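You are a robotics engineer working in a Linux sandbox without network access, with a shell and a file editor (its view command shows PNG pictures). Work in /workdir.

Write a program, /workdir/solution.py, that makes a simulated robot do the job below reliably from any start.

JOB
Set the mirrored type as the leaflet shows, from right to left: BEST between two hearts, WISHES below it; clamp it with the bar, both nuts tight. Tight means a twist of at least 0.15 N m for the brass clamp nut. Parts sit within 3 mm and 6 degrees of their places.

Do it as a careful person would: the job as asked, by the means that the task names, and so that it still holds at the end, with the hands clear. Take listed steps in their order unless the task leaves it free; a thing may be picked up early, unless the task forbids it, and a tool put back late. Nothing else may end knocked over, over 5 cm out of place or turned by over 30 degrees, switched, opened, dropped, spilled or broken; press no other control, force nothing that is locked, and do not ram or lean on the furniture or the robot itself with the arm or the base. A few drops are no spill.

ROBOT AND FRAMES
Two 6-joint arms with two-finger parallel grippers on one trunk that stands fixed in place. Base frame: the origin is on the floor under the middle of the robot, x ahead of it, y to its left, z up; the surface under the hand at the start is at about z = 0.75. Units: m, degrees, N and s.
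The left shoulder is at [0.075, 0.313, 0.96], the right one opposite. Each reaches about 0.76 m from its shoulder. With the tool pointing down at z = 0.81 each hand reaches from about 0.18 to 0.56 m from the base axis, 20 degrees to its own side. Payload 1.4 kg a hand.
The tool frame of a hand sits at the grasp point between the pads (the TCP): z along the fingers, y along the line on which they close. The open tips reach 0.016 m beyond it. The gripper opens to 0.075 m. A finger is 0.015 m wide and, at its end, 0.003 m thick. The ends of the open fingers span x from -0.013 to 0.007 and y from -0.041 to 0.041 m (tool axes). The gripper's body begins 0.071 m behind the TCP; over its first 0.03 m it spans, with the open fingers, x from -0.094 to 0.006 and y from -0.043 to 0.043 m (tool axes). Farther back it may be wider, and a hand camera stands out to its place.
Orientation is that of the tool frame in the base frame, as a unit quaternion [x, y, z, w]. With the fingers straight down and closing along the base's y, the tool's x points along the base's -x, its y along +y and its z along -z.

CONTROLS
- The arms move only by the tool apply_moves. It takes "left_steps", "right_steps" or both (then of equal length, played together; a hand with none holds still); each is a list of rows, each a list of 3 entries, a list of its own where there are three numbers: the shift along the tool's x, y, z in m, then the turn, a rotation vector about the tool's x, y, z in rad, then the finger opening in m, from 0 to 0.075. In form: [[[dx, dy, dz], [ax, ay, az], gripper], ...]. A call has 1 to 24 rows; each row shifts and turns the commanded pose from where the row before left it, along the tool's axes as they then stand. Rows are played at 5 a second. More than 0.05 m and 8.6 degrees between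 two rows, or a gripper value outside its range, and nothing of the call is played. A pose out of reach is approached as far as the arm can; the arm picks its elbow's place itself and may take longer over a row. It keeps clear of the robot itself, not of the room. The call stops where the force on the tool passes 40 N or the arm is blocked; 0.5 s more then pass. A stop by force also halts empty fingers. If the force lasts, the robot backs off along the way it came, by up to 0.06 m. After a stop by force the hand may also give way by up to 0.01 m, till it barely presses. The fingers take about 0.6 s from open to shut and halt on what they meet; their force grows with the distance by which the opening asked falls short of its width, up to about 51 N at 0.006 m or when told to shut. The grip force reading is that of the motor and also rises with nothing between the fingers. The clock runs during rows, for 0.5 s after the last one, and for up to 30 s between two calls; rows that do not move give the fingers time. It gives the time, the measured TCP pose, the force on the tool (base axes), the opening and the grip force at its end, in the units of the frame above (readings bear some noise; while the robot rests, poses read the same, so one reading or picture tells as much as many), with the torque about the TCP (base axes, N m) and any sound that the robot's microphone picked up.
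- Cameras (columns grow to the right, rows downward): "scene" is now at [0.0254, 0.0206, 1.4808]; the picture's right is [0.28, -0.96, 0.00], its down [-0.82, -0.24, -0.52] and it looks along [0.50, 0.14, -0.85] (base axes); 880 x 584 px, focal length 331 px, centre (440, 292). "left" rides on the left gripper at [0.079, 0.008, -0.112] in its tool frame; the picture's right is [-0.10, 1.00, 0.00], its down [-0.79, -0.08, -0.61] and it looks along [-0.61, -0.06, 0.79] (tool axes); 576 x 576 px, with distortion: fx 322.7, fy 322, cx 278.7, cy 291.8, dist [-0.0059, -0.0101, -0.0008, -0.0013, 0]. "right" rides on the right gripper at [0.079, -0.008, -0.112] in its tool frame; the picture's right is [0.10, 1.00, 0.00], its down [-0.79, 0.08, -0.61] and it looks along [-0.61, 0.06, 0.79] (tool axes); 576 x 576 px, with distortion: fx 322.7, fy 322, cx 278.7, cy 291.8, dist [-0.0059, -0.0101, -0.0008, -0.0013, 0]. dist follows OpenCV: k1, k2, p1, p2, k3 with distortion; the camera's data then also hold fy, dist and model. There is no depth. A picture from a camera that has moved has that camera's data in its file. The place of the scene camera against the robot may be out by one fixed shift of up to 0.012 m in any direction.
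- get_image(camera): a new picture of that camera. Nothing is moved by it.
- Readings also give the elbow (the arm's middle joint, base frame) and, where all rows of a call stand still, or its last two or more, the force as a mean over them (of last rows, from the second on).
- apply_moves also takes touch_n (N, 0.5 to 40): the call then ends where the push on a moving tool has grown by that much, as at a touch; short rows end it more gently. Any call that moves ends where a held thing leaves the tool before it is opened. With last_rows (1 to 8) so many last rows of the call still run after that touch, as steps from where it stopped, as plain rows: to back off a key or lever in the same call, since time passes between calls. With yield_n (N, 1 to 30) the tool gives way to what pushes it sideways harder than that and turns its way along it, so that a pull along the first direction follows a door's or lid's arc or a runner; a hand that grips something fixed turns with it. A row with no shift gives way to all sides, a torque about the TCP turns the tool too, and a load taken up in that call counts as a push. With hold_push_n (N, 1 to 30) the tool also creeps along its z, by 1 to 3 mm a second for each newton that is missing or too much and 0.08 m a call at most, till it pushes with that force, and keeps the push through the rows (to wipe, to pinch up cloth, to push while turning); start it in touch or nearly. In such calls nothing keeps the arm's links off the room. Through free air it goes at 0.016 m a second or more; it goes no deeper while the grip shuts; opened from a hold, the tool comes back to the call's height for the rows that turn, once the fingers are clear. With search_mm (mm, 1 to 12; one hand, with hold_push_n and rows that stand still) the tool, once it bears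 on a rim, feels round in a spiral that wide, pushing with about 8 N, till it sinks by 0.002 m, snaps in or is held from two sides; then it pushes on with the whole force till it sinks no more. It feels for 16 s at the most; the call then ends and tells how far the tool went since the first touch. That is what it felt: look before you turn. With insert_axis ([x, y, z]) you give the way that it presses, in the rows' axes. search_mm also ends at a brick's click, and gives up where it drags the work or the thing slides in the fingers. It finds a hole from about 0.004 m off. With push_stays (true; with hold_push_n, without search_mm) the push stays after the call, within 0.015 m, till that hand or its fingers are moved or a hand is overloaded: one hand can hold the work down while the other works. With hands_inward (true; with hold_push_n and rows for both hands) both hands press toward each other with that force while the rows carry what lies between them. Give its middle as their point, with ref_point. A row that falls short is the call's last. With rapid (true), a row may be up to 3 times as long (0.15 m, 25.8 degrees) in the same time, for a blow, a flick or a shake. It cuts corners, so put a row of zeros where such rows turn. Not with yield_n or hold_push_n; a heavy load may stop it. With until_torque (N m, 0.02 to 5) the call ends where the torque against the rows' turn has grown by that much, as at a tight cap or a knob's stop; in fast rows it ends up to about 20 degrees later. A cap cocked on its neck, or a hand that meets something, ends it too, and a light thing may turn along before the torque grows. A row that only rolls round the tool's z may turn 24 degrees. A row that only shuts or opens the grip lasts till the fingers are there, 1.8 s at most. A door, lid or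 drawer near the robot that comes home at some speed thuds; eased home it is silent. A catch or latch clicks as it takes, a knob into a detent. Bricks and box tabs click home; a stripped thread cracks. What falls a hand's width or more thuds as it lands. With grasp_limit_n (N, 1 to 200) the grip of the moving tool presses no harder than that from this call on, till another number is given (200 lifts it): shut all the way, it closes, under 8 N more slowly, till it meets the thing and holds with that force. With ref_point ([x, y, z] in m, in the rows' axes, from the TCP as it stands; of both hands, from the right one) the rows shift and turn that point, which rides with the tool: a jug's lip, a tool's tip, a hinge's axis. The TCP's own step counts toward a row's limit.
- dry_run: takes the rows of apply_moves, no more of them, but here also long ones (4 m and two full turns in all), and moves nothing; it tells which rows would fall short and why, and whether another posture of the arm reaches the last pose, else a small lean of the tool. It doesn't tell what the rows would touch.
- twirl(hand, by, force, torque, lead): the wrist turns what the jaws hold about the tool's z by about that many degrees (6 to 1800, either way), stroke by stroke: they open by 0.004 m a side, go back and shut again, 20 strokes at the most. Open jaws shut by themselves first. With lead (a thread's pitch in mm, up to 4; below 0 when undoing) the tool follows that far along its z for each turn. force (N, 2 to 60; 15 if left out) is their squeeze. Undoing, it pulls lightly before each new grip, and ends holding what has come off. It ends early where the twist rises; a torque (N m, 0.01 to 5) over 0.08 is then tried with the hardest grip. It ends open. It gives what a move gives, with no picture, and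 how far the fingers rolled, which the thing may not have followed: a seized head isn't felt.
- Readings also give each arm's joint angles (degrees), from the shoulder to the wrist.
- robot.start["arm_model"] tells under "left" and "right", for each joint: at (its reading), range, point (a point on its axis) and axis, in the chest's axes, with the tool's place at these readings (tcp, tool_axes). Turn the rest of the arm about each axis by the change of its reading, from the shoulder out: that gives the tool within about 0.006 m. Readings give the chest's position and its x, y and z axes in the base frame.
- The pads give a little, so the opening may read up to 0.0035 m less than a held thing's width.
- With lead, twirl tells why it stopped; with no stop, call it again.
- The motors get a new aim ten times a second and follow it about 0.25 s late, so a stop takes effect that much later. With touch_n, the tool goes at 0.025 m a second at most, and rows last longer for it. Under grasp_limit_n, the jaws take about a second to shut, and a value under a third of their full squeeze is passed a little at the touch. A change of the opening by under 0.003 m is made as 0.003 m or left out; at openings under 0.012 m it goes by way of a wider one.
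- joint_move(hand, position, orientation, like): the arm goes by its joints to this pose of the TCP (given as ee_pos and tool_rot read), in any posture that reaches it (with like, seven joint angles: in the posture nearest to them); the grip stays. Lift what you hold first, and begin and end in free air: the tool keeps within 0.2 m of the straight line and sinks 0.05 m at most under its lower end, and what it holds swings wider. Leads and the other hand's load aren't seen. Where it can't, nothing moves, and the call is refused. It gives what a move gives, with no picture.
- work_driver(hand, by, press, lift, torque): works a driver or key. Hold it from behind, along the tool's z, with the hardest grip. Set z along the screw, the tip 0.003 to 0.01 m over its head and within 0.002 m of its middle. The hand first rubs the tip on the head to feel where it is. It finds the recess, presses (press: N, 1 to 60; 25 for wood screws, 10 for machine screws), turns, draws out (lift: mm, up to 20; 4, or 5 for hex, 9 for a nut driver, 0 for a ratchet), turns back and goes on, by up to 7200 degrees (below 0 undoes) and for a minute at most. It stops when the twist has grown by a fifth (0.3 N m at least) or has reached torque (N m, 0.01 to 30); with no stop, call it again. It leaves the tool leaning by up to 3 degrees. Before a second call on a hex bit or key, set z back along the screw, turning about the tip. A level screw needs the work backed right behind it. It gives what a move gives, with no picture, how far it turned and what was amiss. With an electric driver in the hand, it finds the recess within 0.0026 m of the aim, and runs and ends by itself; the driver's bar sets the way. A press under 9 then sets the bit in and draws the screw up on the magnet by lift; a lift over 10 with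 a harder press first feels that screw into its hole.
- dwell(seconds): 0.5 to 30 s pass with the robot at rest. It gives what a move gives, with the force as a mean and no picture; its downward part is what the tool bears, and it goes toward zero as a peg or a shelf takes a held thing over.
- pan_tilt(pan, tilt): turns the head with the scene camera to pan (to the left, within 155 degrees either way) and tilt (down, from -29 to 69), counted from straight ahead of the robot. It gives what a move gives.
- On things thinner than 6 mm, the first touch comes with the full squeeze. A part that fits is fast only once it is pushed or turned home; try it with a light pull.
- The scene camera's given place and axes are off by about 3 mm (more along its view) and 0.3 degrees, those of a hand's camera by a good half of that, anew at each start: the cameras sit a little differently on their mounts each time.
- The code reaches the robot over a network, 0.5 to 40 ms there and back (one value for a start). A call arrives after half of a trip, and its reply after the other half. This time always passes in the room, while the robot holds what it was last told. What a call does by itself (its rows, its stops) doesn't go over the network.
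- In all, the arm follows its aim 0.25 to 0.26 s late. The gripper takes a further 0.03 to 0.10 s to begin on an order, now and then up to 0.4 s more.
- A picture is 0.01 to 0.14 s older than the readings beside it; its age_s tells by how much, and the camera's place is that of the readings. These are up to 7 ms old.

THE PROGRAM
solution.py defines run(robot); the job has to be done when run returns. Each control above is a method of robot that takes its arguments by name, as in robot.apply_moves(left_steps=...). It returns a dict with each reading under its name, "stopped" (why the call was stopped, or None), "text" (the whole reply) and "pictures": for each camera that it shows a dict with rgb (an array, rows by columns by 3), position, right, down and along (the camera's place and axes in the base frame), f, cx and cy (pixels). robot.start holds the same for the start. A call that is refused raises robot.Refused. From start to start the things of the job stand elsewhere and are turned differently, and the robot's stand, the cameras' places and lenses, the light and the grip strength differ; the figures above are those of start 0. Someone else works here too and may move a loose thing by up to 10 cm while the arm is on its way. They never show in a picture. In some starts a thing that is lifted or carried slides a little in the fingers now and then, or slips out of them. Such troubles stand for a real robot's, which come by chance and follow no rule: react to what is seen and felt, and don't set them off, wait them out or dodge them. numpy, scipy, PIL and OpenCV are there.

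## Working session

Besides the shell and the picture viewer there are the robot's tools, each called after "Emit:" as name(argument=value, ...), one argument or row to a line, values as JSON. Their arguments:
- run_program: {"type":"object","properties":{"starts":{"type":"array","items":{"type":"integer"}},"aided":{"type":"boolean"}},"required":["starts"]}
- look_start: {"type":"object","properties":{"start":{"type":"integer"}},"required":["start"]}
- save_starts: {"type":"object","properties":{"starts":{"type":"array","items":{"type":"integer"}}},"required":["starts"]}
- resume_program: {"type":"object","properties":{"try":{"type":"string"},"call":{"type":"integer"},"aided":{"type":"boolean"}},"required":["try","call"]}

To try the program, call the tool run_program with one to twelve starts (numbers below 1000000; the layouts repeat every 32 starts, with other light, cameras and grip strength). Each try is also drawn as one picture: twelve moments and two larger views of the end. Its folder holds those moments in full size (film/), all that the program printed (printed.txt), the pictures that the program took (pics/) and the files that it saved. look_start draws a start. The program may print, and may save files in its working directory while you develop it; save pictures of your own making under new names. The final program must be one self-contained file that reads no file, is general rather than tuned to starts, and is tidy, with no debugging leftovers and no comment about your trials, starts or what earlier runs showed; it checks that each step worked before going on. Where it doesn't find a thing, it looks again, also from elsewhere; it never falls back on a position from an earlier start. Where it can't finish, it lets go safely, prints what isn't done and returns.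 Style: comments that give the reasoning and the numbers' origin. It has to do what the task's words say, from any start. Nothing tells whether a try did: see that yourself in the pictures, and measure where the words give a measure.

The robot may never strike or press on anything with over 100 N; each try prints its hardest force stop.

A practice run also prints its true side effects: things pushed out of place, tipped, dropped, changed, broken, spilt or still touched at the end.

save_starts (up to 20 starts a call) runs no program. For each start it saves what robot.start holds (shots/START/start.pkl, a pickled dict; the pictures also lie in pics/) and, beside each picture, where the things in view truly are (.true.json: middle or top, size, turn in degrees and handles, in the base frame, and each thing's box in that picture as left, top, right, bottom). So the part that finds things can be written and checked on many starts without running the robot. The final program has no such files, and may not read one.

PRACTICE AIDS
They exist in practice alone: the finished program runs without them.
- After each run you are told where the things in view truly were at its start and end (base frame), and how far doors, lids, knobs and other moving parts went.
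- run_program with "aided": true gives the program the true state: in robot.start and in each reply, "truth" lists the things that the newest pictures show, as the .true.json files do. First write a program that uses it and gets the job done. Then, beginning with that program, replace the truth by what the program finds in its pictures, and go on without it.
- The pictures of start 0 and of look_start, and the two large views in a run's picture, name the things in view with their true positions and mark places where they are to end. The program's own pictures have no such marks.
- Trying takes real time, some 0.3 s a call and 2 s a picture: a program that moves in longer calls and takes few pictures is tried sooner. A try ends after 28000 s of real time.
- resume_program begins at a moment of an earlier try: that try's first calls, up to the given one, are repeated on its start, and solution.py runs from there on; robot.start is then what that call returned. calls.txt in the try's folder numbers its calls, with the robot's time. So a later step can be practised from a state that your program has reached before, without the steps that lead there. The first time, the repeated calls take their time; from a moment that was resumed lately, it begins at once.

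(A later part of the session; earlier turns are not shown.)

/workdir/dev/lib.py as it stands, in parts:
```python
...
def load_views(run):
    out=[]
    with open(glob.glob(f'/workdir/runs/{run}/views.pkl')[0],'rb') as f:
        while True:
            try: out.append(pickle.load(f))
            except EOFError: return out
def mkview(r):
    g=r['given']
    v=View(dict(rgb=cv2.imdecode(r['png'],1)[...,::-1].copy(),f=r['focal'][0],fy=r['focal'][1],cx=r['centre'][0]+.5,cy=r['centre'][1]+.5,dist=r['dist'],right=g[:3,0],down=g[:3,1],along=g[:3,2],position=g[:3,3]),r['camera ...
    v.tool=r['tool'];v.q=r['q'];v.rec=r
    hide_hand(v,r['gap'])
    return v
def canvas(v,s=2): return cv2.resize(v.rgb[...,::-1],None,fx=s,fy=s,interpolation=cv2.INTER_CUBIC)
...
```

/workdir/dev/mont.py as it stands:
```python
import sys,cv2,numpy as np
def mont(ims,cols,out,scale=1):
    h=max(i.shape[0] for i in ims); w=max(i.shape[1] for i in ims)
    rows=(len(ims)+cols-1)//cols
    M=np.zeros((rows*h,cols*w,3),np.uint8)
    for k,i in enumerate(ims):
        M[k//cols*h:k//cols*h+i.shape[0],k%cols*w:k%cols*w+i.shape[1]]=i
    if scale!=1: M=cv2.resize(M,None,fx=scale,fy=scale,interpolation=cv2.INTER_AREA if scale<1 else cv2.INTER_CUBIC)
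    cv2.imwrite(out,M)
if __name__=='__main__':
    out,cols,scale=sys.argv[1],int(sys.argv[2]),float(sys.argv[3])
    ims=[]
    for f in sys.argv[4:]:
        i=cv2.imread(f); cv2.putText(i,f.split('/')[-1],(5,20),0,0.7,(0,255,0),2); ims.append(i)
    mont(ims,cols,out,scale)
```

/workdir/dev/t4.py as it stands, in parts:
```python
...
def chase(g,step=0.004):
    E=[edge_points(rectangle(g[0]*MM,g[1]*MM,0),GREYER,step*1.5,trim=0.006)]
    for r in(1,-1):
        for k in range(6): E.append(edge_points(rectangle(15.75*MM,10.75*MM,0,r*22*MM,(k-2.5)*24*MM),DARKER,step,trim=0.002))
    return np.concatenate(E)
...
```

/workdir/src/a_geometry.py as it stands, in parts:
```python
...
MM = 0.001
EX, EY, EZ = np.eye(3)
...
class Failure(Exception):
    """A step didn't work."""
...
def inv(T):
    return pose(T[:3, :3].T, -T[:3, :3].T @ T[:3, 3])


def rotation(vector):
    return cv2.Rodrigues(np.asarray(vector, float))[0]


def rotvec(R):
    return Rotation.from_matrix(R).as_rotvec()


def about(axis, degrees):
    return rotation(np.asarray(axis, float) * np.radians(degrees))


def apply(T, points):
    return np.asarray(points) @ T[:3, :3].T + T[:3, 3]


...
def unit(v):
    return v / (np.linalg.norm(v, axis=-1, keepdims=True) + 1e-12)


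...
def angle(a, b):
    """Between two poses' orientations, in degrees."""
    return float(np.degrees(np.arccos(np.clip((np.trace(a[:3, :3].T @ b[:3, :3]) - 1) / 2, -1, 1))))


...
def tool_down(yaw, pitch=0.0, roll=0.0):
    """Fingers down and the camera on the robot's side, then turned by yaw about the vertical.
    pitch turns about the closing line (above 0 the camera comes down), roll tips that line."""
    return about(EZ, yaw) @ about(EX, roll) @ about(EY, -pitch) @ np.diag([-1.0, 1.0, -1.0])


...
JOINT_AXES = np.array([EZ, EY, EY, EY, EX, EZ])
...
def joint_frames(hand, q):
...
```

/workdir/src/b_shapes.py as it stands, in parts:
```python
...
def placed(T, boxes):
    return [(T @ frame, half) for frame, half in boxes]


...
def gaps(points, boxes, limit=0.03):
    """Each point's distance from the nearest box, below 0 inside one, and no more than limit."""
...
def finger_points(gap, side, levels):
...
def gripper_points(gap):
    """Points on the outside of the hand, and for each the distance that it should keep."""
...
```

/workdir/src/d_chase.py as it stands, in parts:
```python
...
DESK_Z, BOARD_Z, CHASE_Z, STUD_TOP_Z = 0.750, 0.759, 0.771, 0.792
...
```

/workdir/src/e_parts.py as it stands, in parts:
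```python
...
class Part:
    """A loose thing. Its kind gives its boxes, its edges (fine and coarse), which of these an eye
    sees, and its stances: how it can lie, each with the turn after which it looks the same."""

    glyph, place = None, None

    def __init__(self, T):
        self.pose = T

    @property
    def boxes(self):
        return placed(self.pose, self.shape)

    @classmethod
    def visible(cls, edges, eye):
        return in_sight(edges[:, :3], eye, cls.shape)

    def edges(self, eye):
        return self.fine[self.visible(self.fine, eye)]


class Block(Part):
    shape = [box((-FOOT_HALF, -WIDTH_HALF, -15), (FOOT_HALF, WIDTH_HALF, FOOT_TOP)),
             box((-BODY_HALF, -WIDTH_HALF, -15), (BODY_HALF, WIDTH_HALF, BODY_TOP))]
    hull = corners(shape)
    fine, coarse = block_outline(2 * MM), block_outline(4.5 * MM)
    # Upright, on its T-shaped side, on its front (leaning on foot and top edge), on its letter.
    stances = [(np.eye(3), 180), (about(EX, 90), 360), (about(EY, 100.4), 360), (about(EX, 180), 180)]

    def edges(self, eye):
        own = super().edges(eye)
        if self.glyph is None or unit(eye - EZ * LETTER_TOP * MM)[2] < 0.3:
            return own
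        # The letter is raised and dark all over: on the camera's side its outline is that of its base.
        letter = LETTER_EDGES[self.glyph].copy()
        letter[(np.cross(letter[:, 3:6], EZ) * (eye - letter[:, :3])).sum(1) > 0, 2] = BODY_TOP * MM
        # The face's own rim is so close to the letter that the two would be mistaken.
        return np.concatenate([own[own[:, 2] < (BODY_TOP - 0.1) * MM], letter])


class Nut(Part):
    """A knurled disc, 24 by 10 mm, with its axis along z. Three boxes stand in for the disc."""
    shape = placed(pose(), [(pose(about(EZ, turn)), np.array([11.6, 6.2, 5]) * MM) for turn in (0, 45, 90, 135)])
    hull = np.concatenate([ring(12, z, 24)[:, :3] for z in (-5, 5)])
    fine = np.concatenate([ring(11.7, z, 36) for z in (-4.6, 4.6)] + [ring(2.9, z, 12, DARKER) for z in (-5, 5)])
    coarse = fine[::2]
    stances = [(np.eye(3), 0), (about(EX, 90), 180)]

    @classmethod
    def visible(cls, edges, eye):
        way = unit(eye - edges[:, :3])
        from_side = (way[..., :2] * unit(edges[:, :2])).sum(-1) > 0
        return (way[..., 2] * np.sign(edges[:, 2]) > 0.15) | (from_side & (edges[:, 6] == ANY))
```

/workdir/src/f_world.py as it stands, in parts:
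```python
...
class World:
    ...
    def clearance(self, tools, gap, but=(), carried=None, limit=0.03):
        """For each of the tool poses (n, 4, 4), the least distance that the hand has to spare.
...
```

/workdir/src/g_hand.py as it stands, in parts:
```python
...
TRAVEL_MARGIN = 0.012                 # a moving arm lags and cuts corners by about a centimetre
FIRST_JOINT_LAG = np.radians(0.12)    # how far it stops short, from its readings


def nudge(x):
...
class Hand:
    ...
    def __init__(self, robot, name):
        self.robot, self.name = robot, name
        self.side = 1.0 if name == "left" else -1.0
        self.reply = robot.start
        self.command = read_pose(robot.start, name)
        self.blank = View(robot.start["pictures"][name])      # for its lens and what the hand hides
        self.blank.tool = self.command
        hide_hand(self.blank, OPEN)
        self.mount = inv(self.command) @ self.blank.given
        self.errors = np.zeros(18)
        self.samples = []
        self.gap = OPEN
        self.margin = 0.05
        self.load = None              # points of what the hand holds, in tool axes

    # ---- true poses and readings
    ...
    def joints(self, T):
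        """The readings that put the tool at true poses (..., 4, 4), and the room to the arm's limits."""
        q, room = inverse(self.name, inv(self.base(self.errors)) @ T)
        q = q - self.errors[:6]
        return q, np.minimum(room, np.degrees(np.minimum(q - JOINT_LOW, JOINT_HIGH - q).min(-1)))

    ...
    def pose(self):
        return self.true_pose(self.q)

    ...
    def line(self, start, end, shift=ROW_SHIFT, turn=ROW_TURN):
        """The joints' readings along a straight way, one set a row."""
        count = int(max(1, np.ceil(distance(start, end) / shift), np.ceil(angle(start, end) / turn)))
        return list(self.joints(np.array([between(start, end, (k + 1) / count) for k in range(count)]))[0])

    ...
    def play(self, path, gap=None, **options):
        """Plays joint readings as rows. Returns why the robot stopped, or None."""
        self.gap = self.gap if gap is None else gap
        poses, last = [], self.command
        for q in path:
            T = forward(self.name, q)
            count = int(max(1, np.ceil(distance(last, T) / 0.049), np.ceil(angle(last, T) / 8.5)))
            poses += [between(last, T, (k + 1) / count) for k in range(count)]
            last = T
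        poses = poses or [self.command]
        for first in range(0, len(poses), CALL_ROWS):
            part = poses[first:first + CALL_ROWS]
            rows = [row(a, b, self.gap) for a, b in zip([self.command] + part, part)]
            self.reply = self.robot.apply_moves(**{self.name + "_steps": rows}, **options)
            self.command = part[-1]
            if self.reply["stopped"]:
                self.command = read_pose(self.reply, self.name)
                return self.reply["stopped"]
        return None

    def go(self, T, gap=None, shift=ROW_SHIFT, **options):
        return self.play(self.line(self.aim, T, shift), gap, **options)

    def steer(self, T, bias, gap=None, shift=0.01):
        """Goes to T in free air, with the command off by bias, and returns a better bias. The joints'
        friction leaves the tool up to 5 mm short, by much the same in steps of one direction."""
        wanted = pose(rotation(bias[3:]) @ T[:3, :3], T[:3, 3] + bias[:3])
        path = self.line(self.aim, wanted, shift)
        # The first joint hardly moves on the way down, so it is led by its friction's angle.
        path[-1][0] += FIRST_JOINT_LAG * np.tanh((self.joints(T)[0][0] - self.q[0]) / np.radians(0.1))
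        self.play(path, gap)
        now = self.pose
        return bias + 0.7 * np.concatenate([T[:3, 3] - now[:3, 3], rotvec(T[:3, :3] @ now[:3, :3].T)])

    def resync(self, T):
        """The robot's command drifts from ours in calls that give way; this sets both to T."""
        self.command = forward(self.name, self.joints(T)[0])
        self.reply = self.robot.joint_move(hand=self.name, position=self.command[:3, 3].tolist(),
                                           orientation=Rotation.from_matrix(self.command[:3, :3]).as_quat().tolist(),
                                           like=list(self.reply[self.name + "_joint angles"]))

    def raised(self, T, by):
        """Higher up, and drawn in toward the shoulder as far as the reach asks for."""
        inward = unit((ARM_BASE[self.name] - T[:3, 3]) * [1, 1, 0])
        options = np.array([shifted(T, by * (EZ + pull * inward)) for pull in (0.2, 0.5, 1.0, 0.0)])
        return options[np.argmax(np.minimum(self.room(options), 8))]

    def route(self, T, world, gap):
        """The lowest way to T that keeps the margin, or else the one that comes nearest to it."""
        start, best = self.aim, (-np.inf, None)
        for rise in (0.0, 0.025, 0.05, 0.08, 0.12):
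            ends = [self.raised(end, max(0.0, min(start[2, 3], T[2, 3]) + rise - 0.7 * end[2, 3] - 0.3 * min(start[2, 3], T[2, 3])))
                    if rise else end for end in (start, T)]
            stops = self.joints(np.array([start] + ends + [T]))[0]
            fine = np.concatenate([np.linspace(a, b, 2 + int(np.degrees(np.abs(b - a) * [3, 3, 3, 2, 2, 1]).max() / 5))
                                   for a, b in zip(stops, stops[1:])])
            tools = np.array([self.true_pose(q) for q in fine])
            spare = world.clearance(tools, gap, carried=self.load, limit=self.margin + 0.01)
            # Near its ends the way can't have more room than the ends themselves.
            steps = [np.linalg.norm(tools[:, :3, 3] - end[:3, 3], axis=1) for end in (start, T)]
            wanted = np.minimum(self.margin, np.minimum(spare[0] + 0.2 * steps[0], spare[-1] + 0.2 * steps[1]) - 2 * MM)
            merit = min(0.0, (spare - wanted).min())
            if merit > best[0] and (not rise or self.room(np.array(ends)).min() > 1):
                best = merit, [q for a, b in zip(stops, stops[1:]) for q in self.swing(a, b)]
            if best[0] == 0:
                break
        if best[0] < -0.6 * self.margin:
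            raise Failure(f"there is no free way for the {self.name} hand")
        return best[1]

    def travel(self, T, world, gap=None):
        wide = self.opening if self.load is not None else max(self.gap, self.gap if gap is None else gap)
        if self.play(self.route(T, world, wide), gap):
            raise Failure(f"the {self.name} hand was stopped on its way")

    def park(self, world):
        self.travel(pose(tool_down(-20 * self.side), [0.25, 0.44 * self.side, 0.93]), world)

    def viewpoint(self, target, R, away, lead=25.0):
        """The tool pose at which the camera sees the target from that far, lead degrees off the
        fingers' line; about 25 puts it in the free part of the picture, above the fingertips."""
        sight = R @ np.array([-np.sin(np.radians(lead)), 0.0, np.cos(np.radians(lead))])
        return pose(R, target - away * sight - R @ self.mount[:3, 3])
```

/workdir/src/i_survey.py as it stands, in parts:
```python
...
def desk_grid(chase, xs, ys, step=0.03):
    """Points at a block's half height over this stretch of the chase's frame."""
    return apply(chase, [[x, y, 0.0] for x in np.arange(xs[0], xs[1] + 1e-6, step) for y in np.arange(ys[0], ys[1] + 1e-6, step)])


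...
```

View /workdir/start0/pics/000_scene.png

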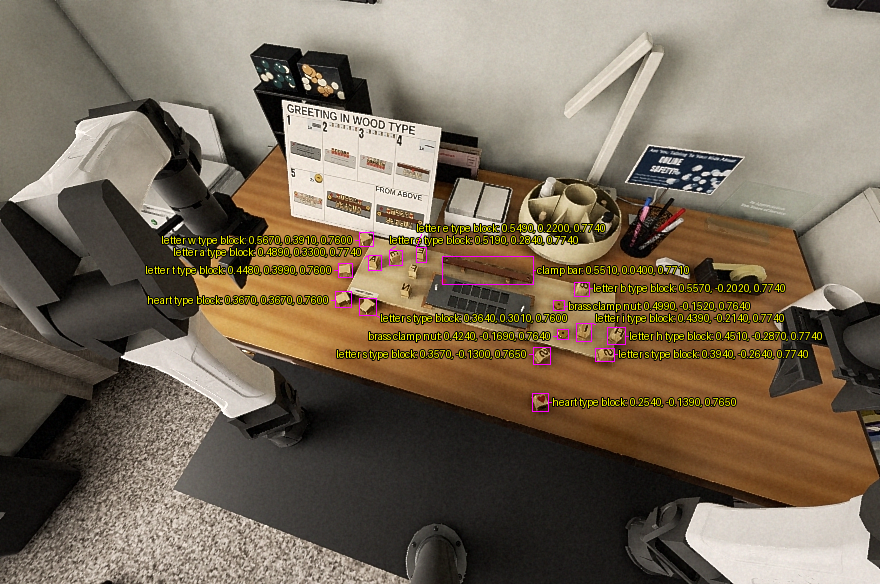

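```bash
cd /workdir; cat dev/x_common.py dev/x_ins3.py dev/t25.py
```

```text
DEPTH=6
def grasp(axis,approach,centre,depth=11*MM):
    R=np.stack([np.cross(axis,approach),axis,approach],1)
    return pose(R,centre-depth*approach)
robot_off=np.zeros(3)
def truth_parts(robot,C):
    CH=np.array([(.455,.04),(.505,.04),(.505,-.01),(.505,-.11),(.505,.09),(.455,.09),(.555,-.06)])
    off=np.append(C[:2,3]-CH[np.argmin(np.linalg.norm(CH-C[:2,3],axis=1))],0);robot_off[:]=off
    seen={}
    for t in robot.start['truth']+robot.pan_tilt(pan=0,tilt=58)['truth']*0+robot.get_image(camera='scene')['truth']:
        if 'size' in t: seen[t['name'],round(t['centre'][0],2),round(t['centre'][1],2)]=t
    parts=[]
    for t in seen.values():
        if 'block' in t['name']:
            p=Part('block',pose(about(EZ,t['yaw']+90),np.array(t['centre'])+off),BLOCK_BOXES);p.name=t['name'];p.up=t['tilt']==0
        elif 'nut' in t['name']: p=Part('nut',pose(pos=np.array(t['centre'])+off),[box((-12,-12,-5),(12,12,5))]);p.up=False
        elif 'bar' in t['name']: p=Part('bar',pose(pos=np.array(t['centre'])+off),[box((-10,-120,-12),(10,120,4))]);p.up=False
        else: continue
        parts.append(p)
    for x,y in ((-.026,.18),(.034,.18),(.034,.29)):
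        P=apply(C,[x,y,0.005])
        if min(np.linalg.norm(p.pose[:3,3]-P) for p in parts)>0.02: p=Part('block',pose(pos=P),BLOCK_BOXES);p.name='decoy';p.up=True;parts.append(p)
    return parts
def refind(view,T,reach=16):
    maps=edge_maps(view,(ANY,),1)
    sc,sh=shift_scores(view,maps,T,block_edges(apply(inv(T),view.camera[:3,3])),reach,1);d,r=np.unravel_index(sc.argmax(),sc.shape)
    T2=moved_in_picture(view,T,sh[[r,d]])
    return T2
def held_fit(h,view,G):
    T=view.tool@inv(G)
    v=copy.copy(view);v.free=np.ones_like(view.free)
    tool_in_block=G
    fingers=placed(G,[box((-60,s*11.3,-60),(6.5,s*20,16)) for s in (-1,1)])
    def edges(eye):
        E=block_edges(eye);return E[in_sight(E[:,:3],eye,fingers)]
    best=None
    for T0 in (T,refind(v,T,10)):
        f=fit_pose([v],edges,T0,loose((1.2,3,3),(4,0.7,0.7)),(5,4,3,2,2),prior=T)
        if best is None or f[1]>best[1]: best=f
    return inv(best[0])@view.tool,best[1]
def chase_fit(view,W,filled,B,C0):
    v=view.without(placed(B,BLOCK_BOXES)+[b for p in W.parts for b in p.boxes]+W.studs)
    return fit_pose([v],chase_edges(2.5*MM,filled),C0,loose(3,0.5),(6,4,3,2,2))
def run(robot):
    rng=np.random.default_rng(1)
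    H,C=dev_setup(robot);W=World(C);W.parts=truth_parts(robot,C)
    for hn,pockets in (('right',(0,1,6,7,2,8)),('left',(5,11,4,10,3,9))):
        h=H[hn];opts=[]
        seats=[C@pose(pos=POCKETS[k]+[0,0,(15-DEPTH)*MM]) for k in pockets]
        for p in W.parts:
            if not p.up or (p.pose[1,3]-C[1,3])*h.side<0 or p.name in('decoy','letter a type block'): continue
            for s in (1,-1):
              for flip in (0,180):
                for a in range(-35,36,5):
                    G=grasp(s*EX,about(EX,a)@-EZ,np.array([0,0,3.6*MM]))
                    P=p.pose@pose(about(EZ,flip))
                    Ts=np.array([P@G]+[seat@pose(about(EX,u)@about(EY,w))@G for seat in seats for u in(7,) for w in (5,)]);Hs=np.array([shifted(T,[0,0,.04]) for T in Ts])
                    rooms=np.minimum(h.room(Ts),h.room(Hs));room=rooms[0];good=[k for k,r in zip(pockets,rooms[1:]) if r>9]
                    if room<5 or not good: continue
                    cl=W.clearance(Ts[:1],0.036,[p])[0]
                    if cl>0: opts.append((abs(a)/30-min(room,20)/10-min(cl,.004)*300-len(good)+rng.uniform(0,1),p,G,P,a,good))
        if not opts: dbg('no option',hn);continue
        _,p,G,P,a,pockets=min(opts,key=lambda o:o[0])
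        dbg('----',p.name,h.name,a)
        h.tag='hover';h.travel(shifted(P@G,[0,0,.04]),W,0.05);v=h.look()
        T,share,_=fit_pose([v],block_edges,refind(v,P),loose((4,4,1.5),(.7,.7,4)),(4,3,2,2),prior=P)
        dbg('seen',(T-P)[:3,3]*1000,share)
        if share<0.6: continue
        P=levelled(T,T[2,3]);b=np.zeros(6)
        for z in (.025,.012,0): b=h.steer(shifted(P@G,[0,0,z]),b,0.036);dbg('steer',(h.pose-P@G)[:3,3]*1000)
        W.parts.remove(p)
        h.play([],0.0);h.play([],0.0);dbg('opening',h.opening)
        h.load=apply(inv(G),corners(BLOCK_BOXES))
        h.go(shifted(P@G,[0,0,.045]));h.tag='held';v=h.look();G2,sh=held_fit(h,v,G);dbg('held',(inv(G2)@G)[:3,3]*1000,np.degrees(rotvec((G2@inv(G))[:3,:3])),sh);G=G2
        for n,k in enumerate(pockets):
            sx,sy=1,-1;corner=np.array([sx*14.9,sy*10,-15])*MM;Cl=C
            def want(off,z,tilt):
                R=about(EX,-sy*tilt*6.5)@about(EY,sx*tilt*5)
                return Cl@pose(R,POCKETS[k]+np.array([sx*(14.9-off),sy*(10-off),z])*MM-R@corner)@G
            def see(tag,refit=False):
                nonlocal G,Cl
                h.tag=tag;v=h.look()
                if refit: G,sh=held_fit(h,v,G)
                B=v.tool@inv(G)
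                Cn,sc,cnt=chase_fit(v,W,[],B,Cl)
                if sc>.5: Cl=Cn
                rel=inv(Cl)@B
                h.reply=robot.dwell(seconds=0.5) if tag in ('press',) else h.reply
                tr=[t for t in h.reply['truth'] if t['name']==p.name and abs(t['centre'][1]-C[1,3])<.1] if tag in ('press',) else []
                dbg(tag.ljust(6),((apply(rel,corner)-POCKETS[k])*1000*[sx,sy,1]-[14.9,10,0]).round(1),'rot',np.degrees(rotvec(rel[:3,:3])).round(1),'%.2f'%sc,'lag',((h.pose-h.aim)[:3,3]*1000).round(1),h.reply[h.name+'_ft_force'],[((np.array(t['centre'])+robot_off-apply(C,POCKETS[k]))*1000).round().tolist() for t in tr])
            off=4.5;dbg('-- pocket',k)
            h.travel(want(off,35,1),W);see('high',True);b=np.zeros(6)
            b=h.steer(want(off,22,1),b);b=h.steer(want(off,12,1),b);see('hover',True);b=h.steer(want(off,4,1),b)
            h.steer(want(off,-6,1),b,shift=.004);see('land')
            def push(dx,dy,z,tilt,shift=.003):
                here=apply(inv(Cl)@h.pose@inv(G),corner)-POCKETS[k]
                R=about(EX,-sy*tilt*6.5)@about(EY,sx*tilt*5)
                T=Cl@pose(R,POCKETS[k]+np.array([here[0]+sx*dx*MM,here[1]+sy*dy*MM,here[2]+z*MM])-R@corner)@G
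                h.go(T,shift=shift)
            push(15,0,-7,1);see('x')
            push(2,16,-7,1);see('y')
            push(4,7,-11,0);see('level')
            push(0,0,-16,0);see('press')
            push(0,0,0,0);h.go(want(0,40,0),shift=.015)
        h.travel(shifted(P@G,[0,0,.03]),W);h.go(P@G,shift=.01);h.play([],.036);h.load=None;h.go(shifted(P@G,[0,0,.04]));W.parts.append(p)
        h.park(W)
from lib import *
def jac(hand,q):
    fr=joint_frames(hand,q);p=(fr[-1]@FLANGE)[:3,3]
    ax=np.array([f[:3,:3]@a for f,a in zip(fr,JOINT_AXES)])
    return np.concatenate([np.cross(ax,p-np.array([f[:3,3] for f in fr])),ax],1).T
for s in (0,19):
  M=load_all(f'../runs/013_start{s}/moves.pkl')
  for hn in HANDS:
    m=[r for r in M if r['hand']==hn and r['tag']][1::2]
    tau=np.array([-jac(hn,r['q']).T@np.concatenate([r['F'],r['M']]) for r in m]);dq=np.array([r['cmd']-r['q'] for r in m]);free=np.array([r['tag']=='free' for r in m])
    print(s,hn)
    for j in range(6):
        A=np.stack([dq[:,j],np.ones(len(dq))],1);c=np.linalg.lstsq(A,tau[:,j],rcond=None)[0]
        print('  j',j+1,'K %.1f off %.2f res %.3f'%(c[0],c[1],(A@c-tau[:,j]).std()),'free dq',np.degrees(dq[free,j]).round(2),'contact range',np.degrees([dq[~free,j].min(),dq[~free,j].max()]))
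```

```bash
cd /workdir/dev; cat > t34.py <<'E'
from lib import *
R=load_views('012_start3')
print([(i,r['tag'],r['hand'][0]) for i,r in enumerate(R)][:24])
ims=[canvas(mkview(r),1) for r in R if r['tag']!='calib'][:6]
cv2.imwrite('/tmp/a.png',np.vstack([np.hstack(ims[:3]),np.hstack(ims[3:6])]))
E
python3 t34.py
```

```text
[(0, 'calib', 'l'), (1, 'calib', 'l'), (2, 'calib', 'l'), (3, 'calib', 'l'), (4, 'calib', 'l'), (5, 'calib', 'l'), (6, 'calib', 'l'), (7, 'calib', 'l'), (8, 'calib', 'r'), (9, 'calib', 'r'), (10, 'calib', 'r'), (11, 'calib', 'r'), (12, 'calib', 'r'), (13, 'calib', 'r'), (14, 'calib', 'r'), (15, 'calib', 'r'), (16, 'hover', 'r'), (17, 'held', 'r'), (18, 'high', 'r'), (19, 'hover', 'r'), (20, 'land', 'r'), (21, 'x', 'r'), (22, 'y', 'r'), (23, 'level', 'r')]
```

View /tmp/a.png

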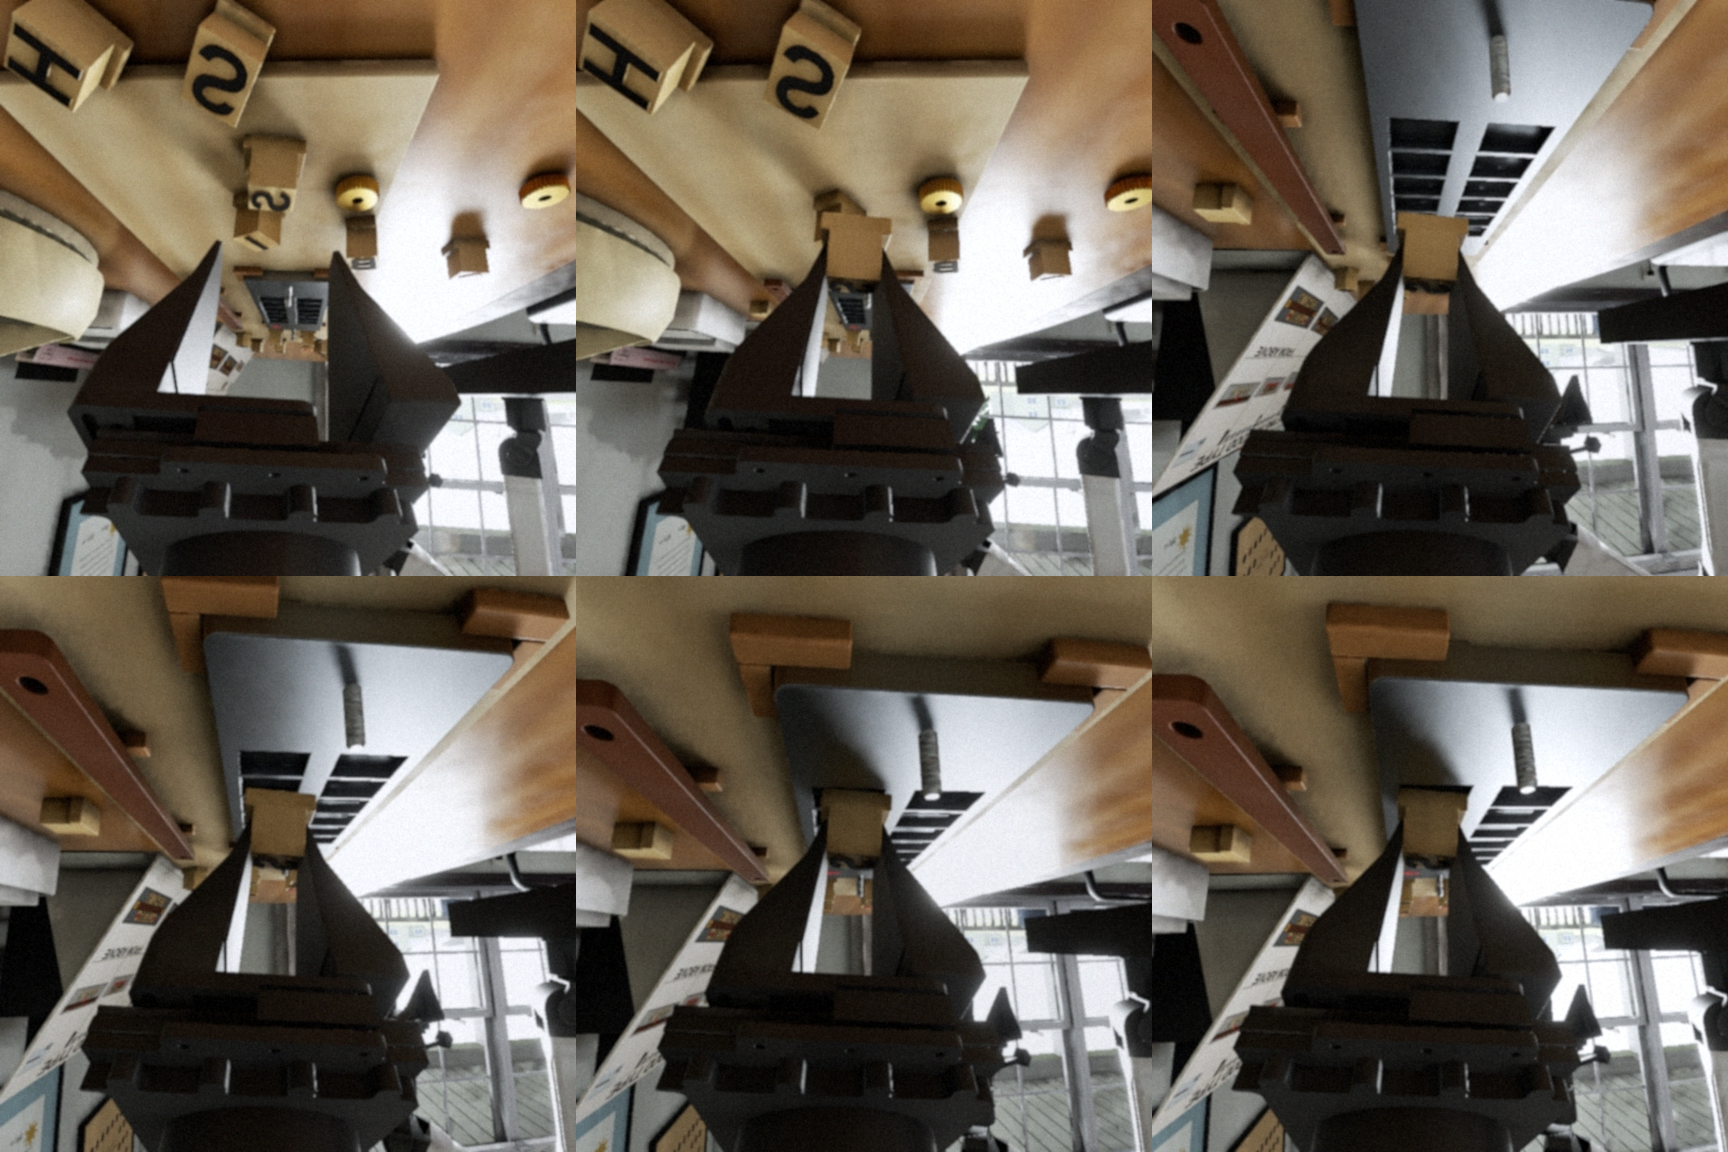

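```bash
cd /workdir; python3 - <<'E'
import re
p='src/e_parts.py';s=open(p).read()
s=s.replace('''    """A loose thing. Its kind gives its boxes, its edges (fine and coarse), which of these an eye
    sees, and its stances: how it can lie, each with the turn after which it looks the same."""

    glyph, place = None, None
''','''    """A loose thing. Its kind gives
    shape, hull:  its boxes and its outermost points;
    fine, coarse: its edges;
    stances:      how it can lie, each with the turn after which it looks the same;
    jaws:         the closing line, the middle and distance of the faces that the fingers take, and
                  the lean about that line from which it safely falls into its first stance;
    depths:       how far the fingertips may pass that middle, the best first."""

    glyph, evidence, merit, home = None, 0.0, 1.0, False
''')
s=s.replace('''(about(EY, 100.4), 360), (about(EX, 180), 180)]
''','''(about(EY, 100.4), 360), (about(EX, 180), 180)]
    # It tips over at 35 degrees about x and at 46 about y.
    jaws, depths = [(EX, 3.6 * EZ, 22, 20), (EY, 0 * EZ, 20, 30), (EZ, 0 * EZ, 30, 0)], (7, 3, 0)
''')
s=s.replace('''Three boxes stand in for the disc."""
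    shape = placed(pose(), [(pose(about(EZ, turn)), np.array([11.6, 6.2, 5]) * MM) for turn in (0, 45, 90, 135)])''','''Four boxes stand in for the disc."""
    shape = [(pose(about(EZ, turn)), np.array([11.1, 4.6, 5]) * MM) for turn in (0, 45, 90, 135)]''')
s=s.replace('''    stances = [(np.eye(3), 0), (about(EX, 90), 180)]
''','''    stances = [(np.eye(3), 0), (about(EX, 90), 180)]
    jaws, depths = [(about(EZ, turn) @ EX, 0 * EZ, 24, 40) for turn in range(0, 180, 15)], (3, 1, -1)
''')
open(p,'w').write(s)

p='src/g_hand.py';s=open(p).read()
old=s[s.index("    def steer("):s.index("    def resync(")]
new='''    def biased(self, T):
        return pose(rotation(self.bias[3:]) @ T[:3, :3], T[:3, 3] + self.bias[:3])

    def steer(self, T, gap=None, shift=0.01):
        """Goes to T in free air and learns the bias of the command. Weight and friction leave the
        tool up to a centimetre off, by much the same in steps of one direction."""
        path = self.line(self.aim, self.biased(T), shift)
        # The first joint hardly moves on the way down, so it is led by its friction's angle.
        path[-1][0] += FIRST_JOINT_LAG * np.tanh((self.joints(T)[0][0] - self.q[0]) / np.radians(0.1))
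        self.play(path, gap)
        now = self.pose
        self.bias = self.bias + 0.7 * np.concatenate([T[:3, 3] - now[:3, 3], rotvec(T[:3, :3] @ now[:3, :3].T)])

    def bearing(self, T, point, force):
        """The command with which the tool stays at T while it presses with this force at this point."""
        q = self.joints(self.biased(T))[0]
        frames = joint_frames(self.name, q + self.errors[:6])
        torques = [(frame[:3, :3] @ axis) @ np.cross(point - frame[:3, 3], force) for frame, axis in zip(frames, JOINT_AXES)]
        return q + torques / JOINT_SPRINGS

'''
s=s.replace(old,new)
s=s.replace('''FIRST_JOINT_LAG = np.radians(0.12)    # how far it stops short, from its readings
''','''FIRST_JOINT_LAG = np.radians(0.12)    # how far it stops short, from its readings
JOINT_SPRINGS = np.array([80, 80, 80, 10, 10, 10.0])      # N m a radian: force readings over the joints' lag
''')
s=s.replace('''        self.load = None              # points of what the hand holds, in tool axes
''','''        self.bias = np.zeros(6)       # shift and turn of the command that bring the tool to its aim
        self.part = self.grip = None  # what the hand holds, and the tool's pose in that part's frame
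        self.width = 0.0              # of that part between the fingers
        self.parked = False
''')
s=s.replace('''        self.gap = self.gap if gap is None else gap
        poses, last''','''        self.gap, self.parked = self.gap if gap is None else gap, False
        poses, last''')
s=s.replace('''        """Plays joint readings as rows. Returns why the robot stopped, or None."""''','''        """Plays joint readings as rows; a stop is a failure."""''')
s=s.replace('''                return self.reply["stopped"]
        return None
''','''                raise Failure(f"the {self.name} hand was stopped: {self.reply['stopped']}")
''')
s=s.replace("        return self.play(self.line(self.aim, T, shift), gap, **options)","        self.play(self.line(self.aim, T, shift), gap, **options)")
s=s.replace('''        start, best = self.aim, (-np.inf, None)
''','''        start, best = self.aim, (-np.inf, None)
        carried = None if self.part is None else apply(inv(self.grip), self.part.hull)
''').replace("carried=self.load","carried=carried")
old=s[s.index("    def travel("):s.index("    def viewpoint(")]
new='''    def travel(self, T, world, gap=None):
        wide = self.opening if self.part is not None else max(self.gap, self.gap if gap is None else gap)
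        self.bias = np.zeros(6)
        self.play(self.route(T, world, wide), gap)

    def park(self, world):
        if not self.parked:
            self.travel(pose(tool_down(-20 * self.side), [0.25, 0.44 * self.side, 0.93]), world)
            self.parked = True

'''
s=s.replace(old,new)
s=s[:s.index("    def resync(")]+s[s.index("    def raised("):]
open(p,'w').write(s)
E
cat > src/k_plan.py <<'E'
# ---------------------------------------------------------------- choosing grips and stopovers
# A part that lies on its side, points the wrong way or is on the wrong arm's side can't go home in
# one grip. It is then put down on the free desk in front of the board and taken anew.

HOVER = 0.045          # from here a grip is looked at; it clears a block of 30 mm
GRIP_STEP = 10         # degrees between the grips round one closing line
TIP = 17 * MM          # from the TCP to the fingertips
SLACK = 12 * MM        # how much wider than a part the fingers come down


def upward(tools):
    """The steepest way up that keeps a part between the open fingers."""
    closing = tools[..., :3, 1]
    return unit(EZ - closing * closing[..., 2:])


def lifted(tools, by):
    tools = tools.copy()
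    tools[..., :3, 3] += by * upward(tools)
    return tools


class Grips:
    """All grips on one kind of part: tool poses in its frame by jaw, turn and variant."""

    def __init__(self, kind):
        jaws = [(sign * axis, middle * MM, width * MM, lean) for axis, middle, width, lean in kind.jaws for sign in (1, -1)]
        variants = list(itertools.product(enumerate(kind.depths), (0, 3, -3)))
        self.tools = np.zeros((len(jaws), 360 // GRIP_STEP, len(variants), 4, 4))
        self.costs = np.zeros(self.tools.shape[:3])
        self.widths, self.leans = (np.array([jaw[k] for jaw in jaws]) for k in (2, 3))
        for j, (closing, middle, width, _) in enumerate(jaws):
            for k in range(self.tools.shape[1]):
                approach = about(closing, k * GRIP_STEP) @ (-EZ if closing[2] == 0 else EX)
                T = pose(np.stack([np.cross(closing, approach), closing, approach], 1), middle)
                self.tools[j, k] = [T @ pose(pos=[aside * MM, 0, depth * MM - TIP]) for (_, depth), aside in variants]
            # The fingers must not meet the part anywhere but on those faces, as on a block's foot.
            fingers = np.concatenate([finger_points(width + 4 * MM, side, (17, 14, 11, 7, 4, 0, -4)) for side in (-1, 1)])
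            spread = fingers @ np.swapaxes(self.tools[j, ..., :3, :3], -1, -2) + self.tools[j, ..., None, :3, 3]
            self.costs[j] = np.where(gaps(spread, kind.shape).min(-1) > 1.8 * MM, 0.5 * (closing[2] != 0), np.inf)
        self.costs += [0.12 * rank ** 1.5 + 0.02 * abs(aside) for (rank, _), aside in variants]


GRIPS = {kind: Grips(kind) for kind in (Block, Nut)}


def strain(hand, tools):
    """The cost of reaching these tool poses from above; one more grip would cost 1."""
    cost = np.full(tools.shape[:-2], np.inf)
    steep = tools[..., 2, 2] < -np.cos(np.radians(52))
    room = np.minimum(hand.room(tools[steep]), hand.room(lifted(tools[steep], HOVER)))
    cost[steep] = np.where(room > 6, 0.8 * np.clip((22 - room) / 16, 0, 1) ** 2 + 0.4 * (1 + tools[steep][:, 2, 2]), np.inf)
    return cost


def crowding(world, tools, gap, part):
    """The cost of what stands near these tool poses and the way down to them."""
    spare = np.min([world.clearance(lifted(tools, by), gap, [part], limit=0.012) for by in (0, 0.012, 0.026, HOVER)], 0)
    return np.where(spare > 0, 0.6 * np.clip(1 - spare / (4 * MM), 0, 1) ** 2, np.inf)


def grip_costs(hands, world, part, T, slack=SLACK):
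    """For the part at pose T, by hand, jaw, turn and variant."""
    grips = GRIPS[type(part)]
    tools = T @ grips.tools
    costs = np.array([strain(hand, tools) for hand in hands]) + grips.costs
    for j, width in enumerate(grips.widths):
        open_to = np.isfinite(costs[:, j]).any(0)
        if open_to.any():
            costs[:, j, open_to] += crowding(world, tools[j, open_to], width + slack, part)
    return costs


def stopovers(world, part, count=10):
    """Poses in which the part could be put down, at the freest spots, and what each costs."""
    spots = desk_grid(world.chase, (-0.18, -0.12), (-0.27, 0.27))
    others = np.array([other.pose[:2, 3] for other in world.parts if other is not part] + [[0, 0]])
    near = np.linalg.norm(spots[:, None, :2] - others, axis=2).min(1)
    crowd = np.where(near > 0.045, np.clip((0.11 - near) / 0.06, 0, 1) ** 2, np.inf)
    order = crowd + np.abs(spots[:, 1] - world.chase[1, 3])
    poses, costs = [], []
    for _ in range(count):
        best = order.argmin()
        order = order + 0.3 * np.exp(-(np.linalg.norm(spots - spots[best], axis=1) / 0.04) ** 2)
        if isinstance(part, Nut):
            turns = [(about(EX, flip), 0.0) for flip in (0, 180)]
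        else:
            stances = [(np.eye(3), 0.0)] + [(about(axis, sign * tilt), 0.3) for axis, tilt in ((EX, 90), (EY, 100.4)) for sign in (1, -1)]
            turns = [(about(EZ, yaw) @ stance, cost) for stance, cost in stances for yaw in range(0, 360, 30)]
        poses += [resting(part, R, spots[best], DESK_Z) for R, _ in turns]
        costs += [crowd[best] + cost for _, cost in turns]
    return np.array(poses), np.array(costs)


def resting(kind, R, spot, floor):
    return pose(R, [spot[0], spot[1], floor - (kind.hull @ R[2]).min()])


class Move:
    """One grip: the part goes home if stopover is None, else to that pose, let go at release."""

    def __init__(self, cost, hand, grip, width, stopover=None, release=None):
        self.cost, self.hand, self.grip, self.width, self.stopover, self.release = cost, hand, grip, width, stopover, release


def plan(hands, world, part, homing, must_stop=False):
    """The first move of the cheapest sequence; homing gives the cost of going home with each grip."""
    grips = GRIPS[type(part)]
    taking = grip_costs(hands, world, part, part.pose) + 1
    places, place_costs = stopovers(world, part)
    # At a stopover only the reach and the desk are weighed at first, and for the middle depth only.
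    tools = places[:, None, None] @ grips.tools[:, :, 3]
    points, keep = gripper_points(0.035)
    above = (tools[..., 2, :3] @ points[::3].T - keep[::3]).min(-1) + tools[..., 2, 3] > DESK_Z - 2 * MM
    there = np.array([np.where(above, strain(hand, tools), np.inf) for hand in hands]) + grips.costs.min(-1)
    # Letting go with a lean is like holding the part by a neighbouring turn of the same jaw.
    steps = np.arange(-4, 5)
    limits = np.where(np.abs(places[:, 2, 2:3]) > 0.99, grips.leans, np.minimum(grips.leans, GRIP_STEP))[..., None]
    leaning = np.array([np.roll(there, -step, -1) + np.where(abs(step) * GRIP_STEP <= limits, 0.5 * (step * GRIP_STEP / (limits + 1)) ** 2, np.inf)
                        for step in steps], np.float32)
    putting = leaning.min(0) + place_costs[:, None, None] + np.where(np.isfinite(grips.costs.min(-1)), 0, np.inf)
    onward = homing.min(-1)
    for _ in range(3):
        from_place = (there + onward[:, None]).min((0, 2, 3)) + 1
        onward = np.minimum(onward, (putting + from_place[:, None, None]).min(1))
    putting += from_place[:, None, None]
    for _ in range(200):
        by_stopover = putting.min(1)[..., None]
        totals = taking + (by_stopover if must_stop else np.minimum(homing, by_stopover))
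        h, j, k, v = best = np.unravel_index(totals.argmin(), totals.shape)
        if not np.isfinite(totals[best]):
            break
        move = Move(totals[best], hands[h], grips.tools[j, k, v], grips.widths[j])
        if not must_stop and homing[best] <= by_stopover[h, j, k, 0]:
            return move
        p = putting[h, :, j, k].argmin()
        tool = tools[p, j, (k + steps[leaning[:, h, p, j, k].argmin()]) % tools.shape[2]]
        move.stopover, move.release = places[p], resting(part, tool[:3, :3] @ move.grip[:3, :3].T, places[p, :3, 3], DESK_Z)
        tool = (move.release @ move.grip)[None]
        if np.isfinite(strain(move.hand, tool) + crowding(world, tool, move.width + SLACK, part)):
            return move
        # If the desk is in the way, it is at every spot, but perhaps not for a shallower variant.
        if (tool[0, 2, :3] @ points.T - keep).min() + tool[0, 2, 3] < DESK_Z + 0.5 * MM and v < len(grips.costs[j, k]) - 3:
            taking[best] = np.where(must_stop or homing[best] > by_stopover[h, j, k, 0] + 0.5, np.inf, taking[best])
            if np.isinf(taking[best]):
                continue
        putting[h, p, j, k] = np.inf
    return Move(np.inf, None, None, 0.0)
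E
```

```text
(no output)
```

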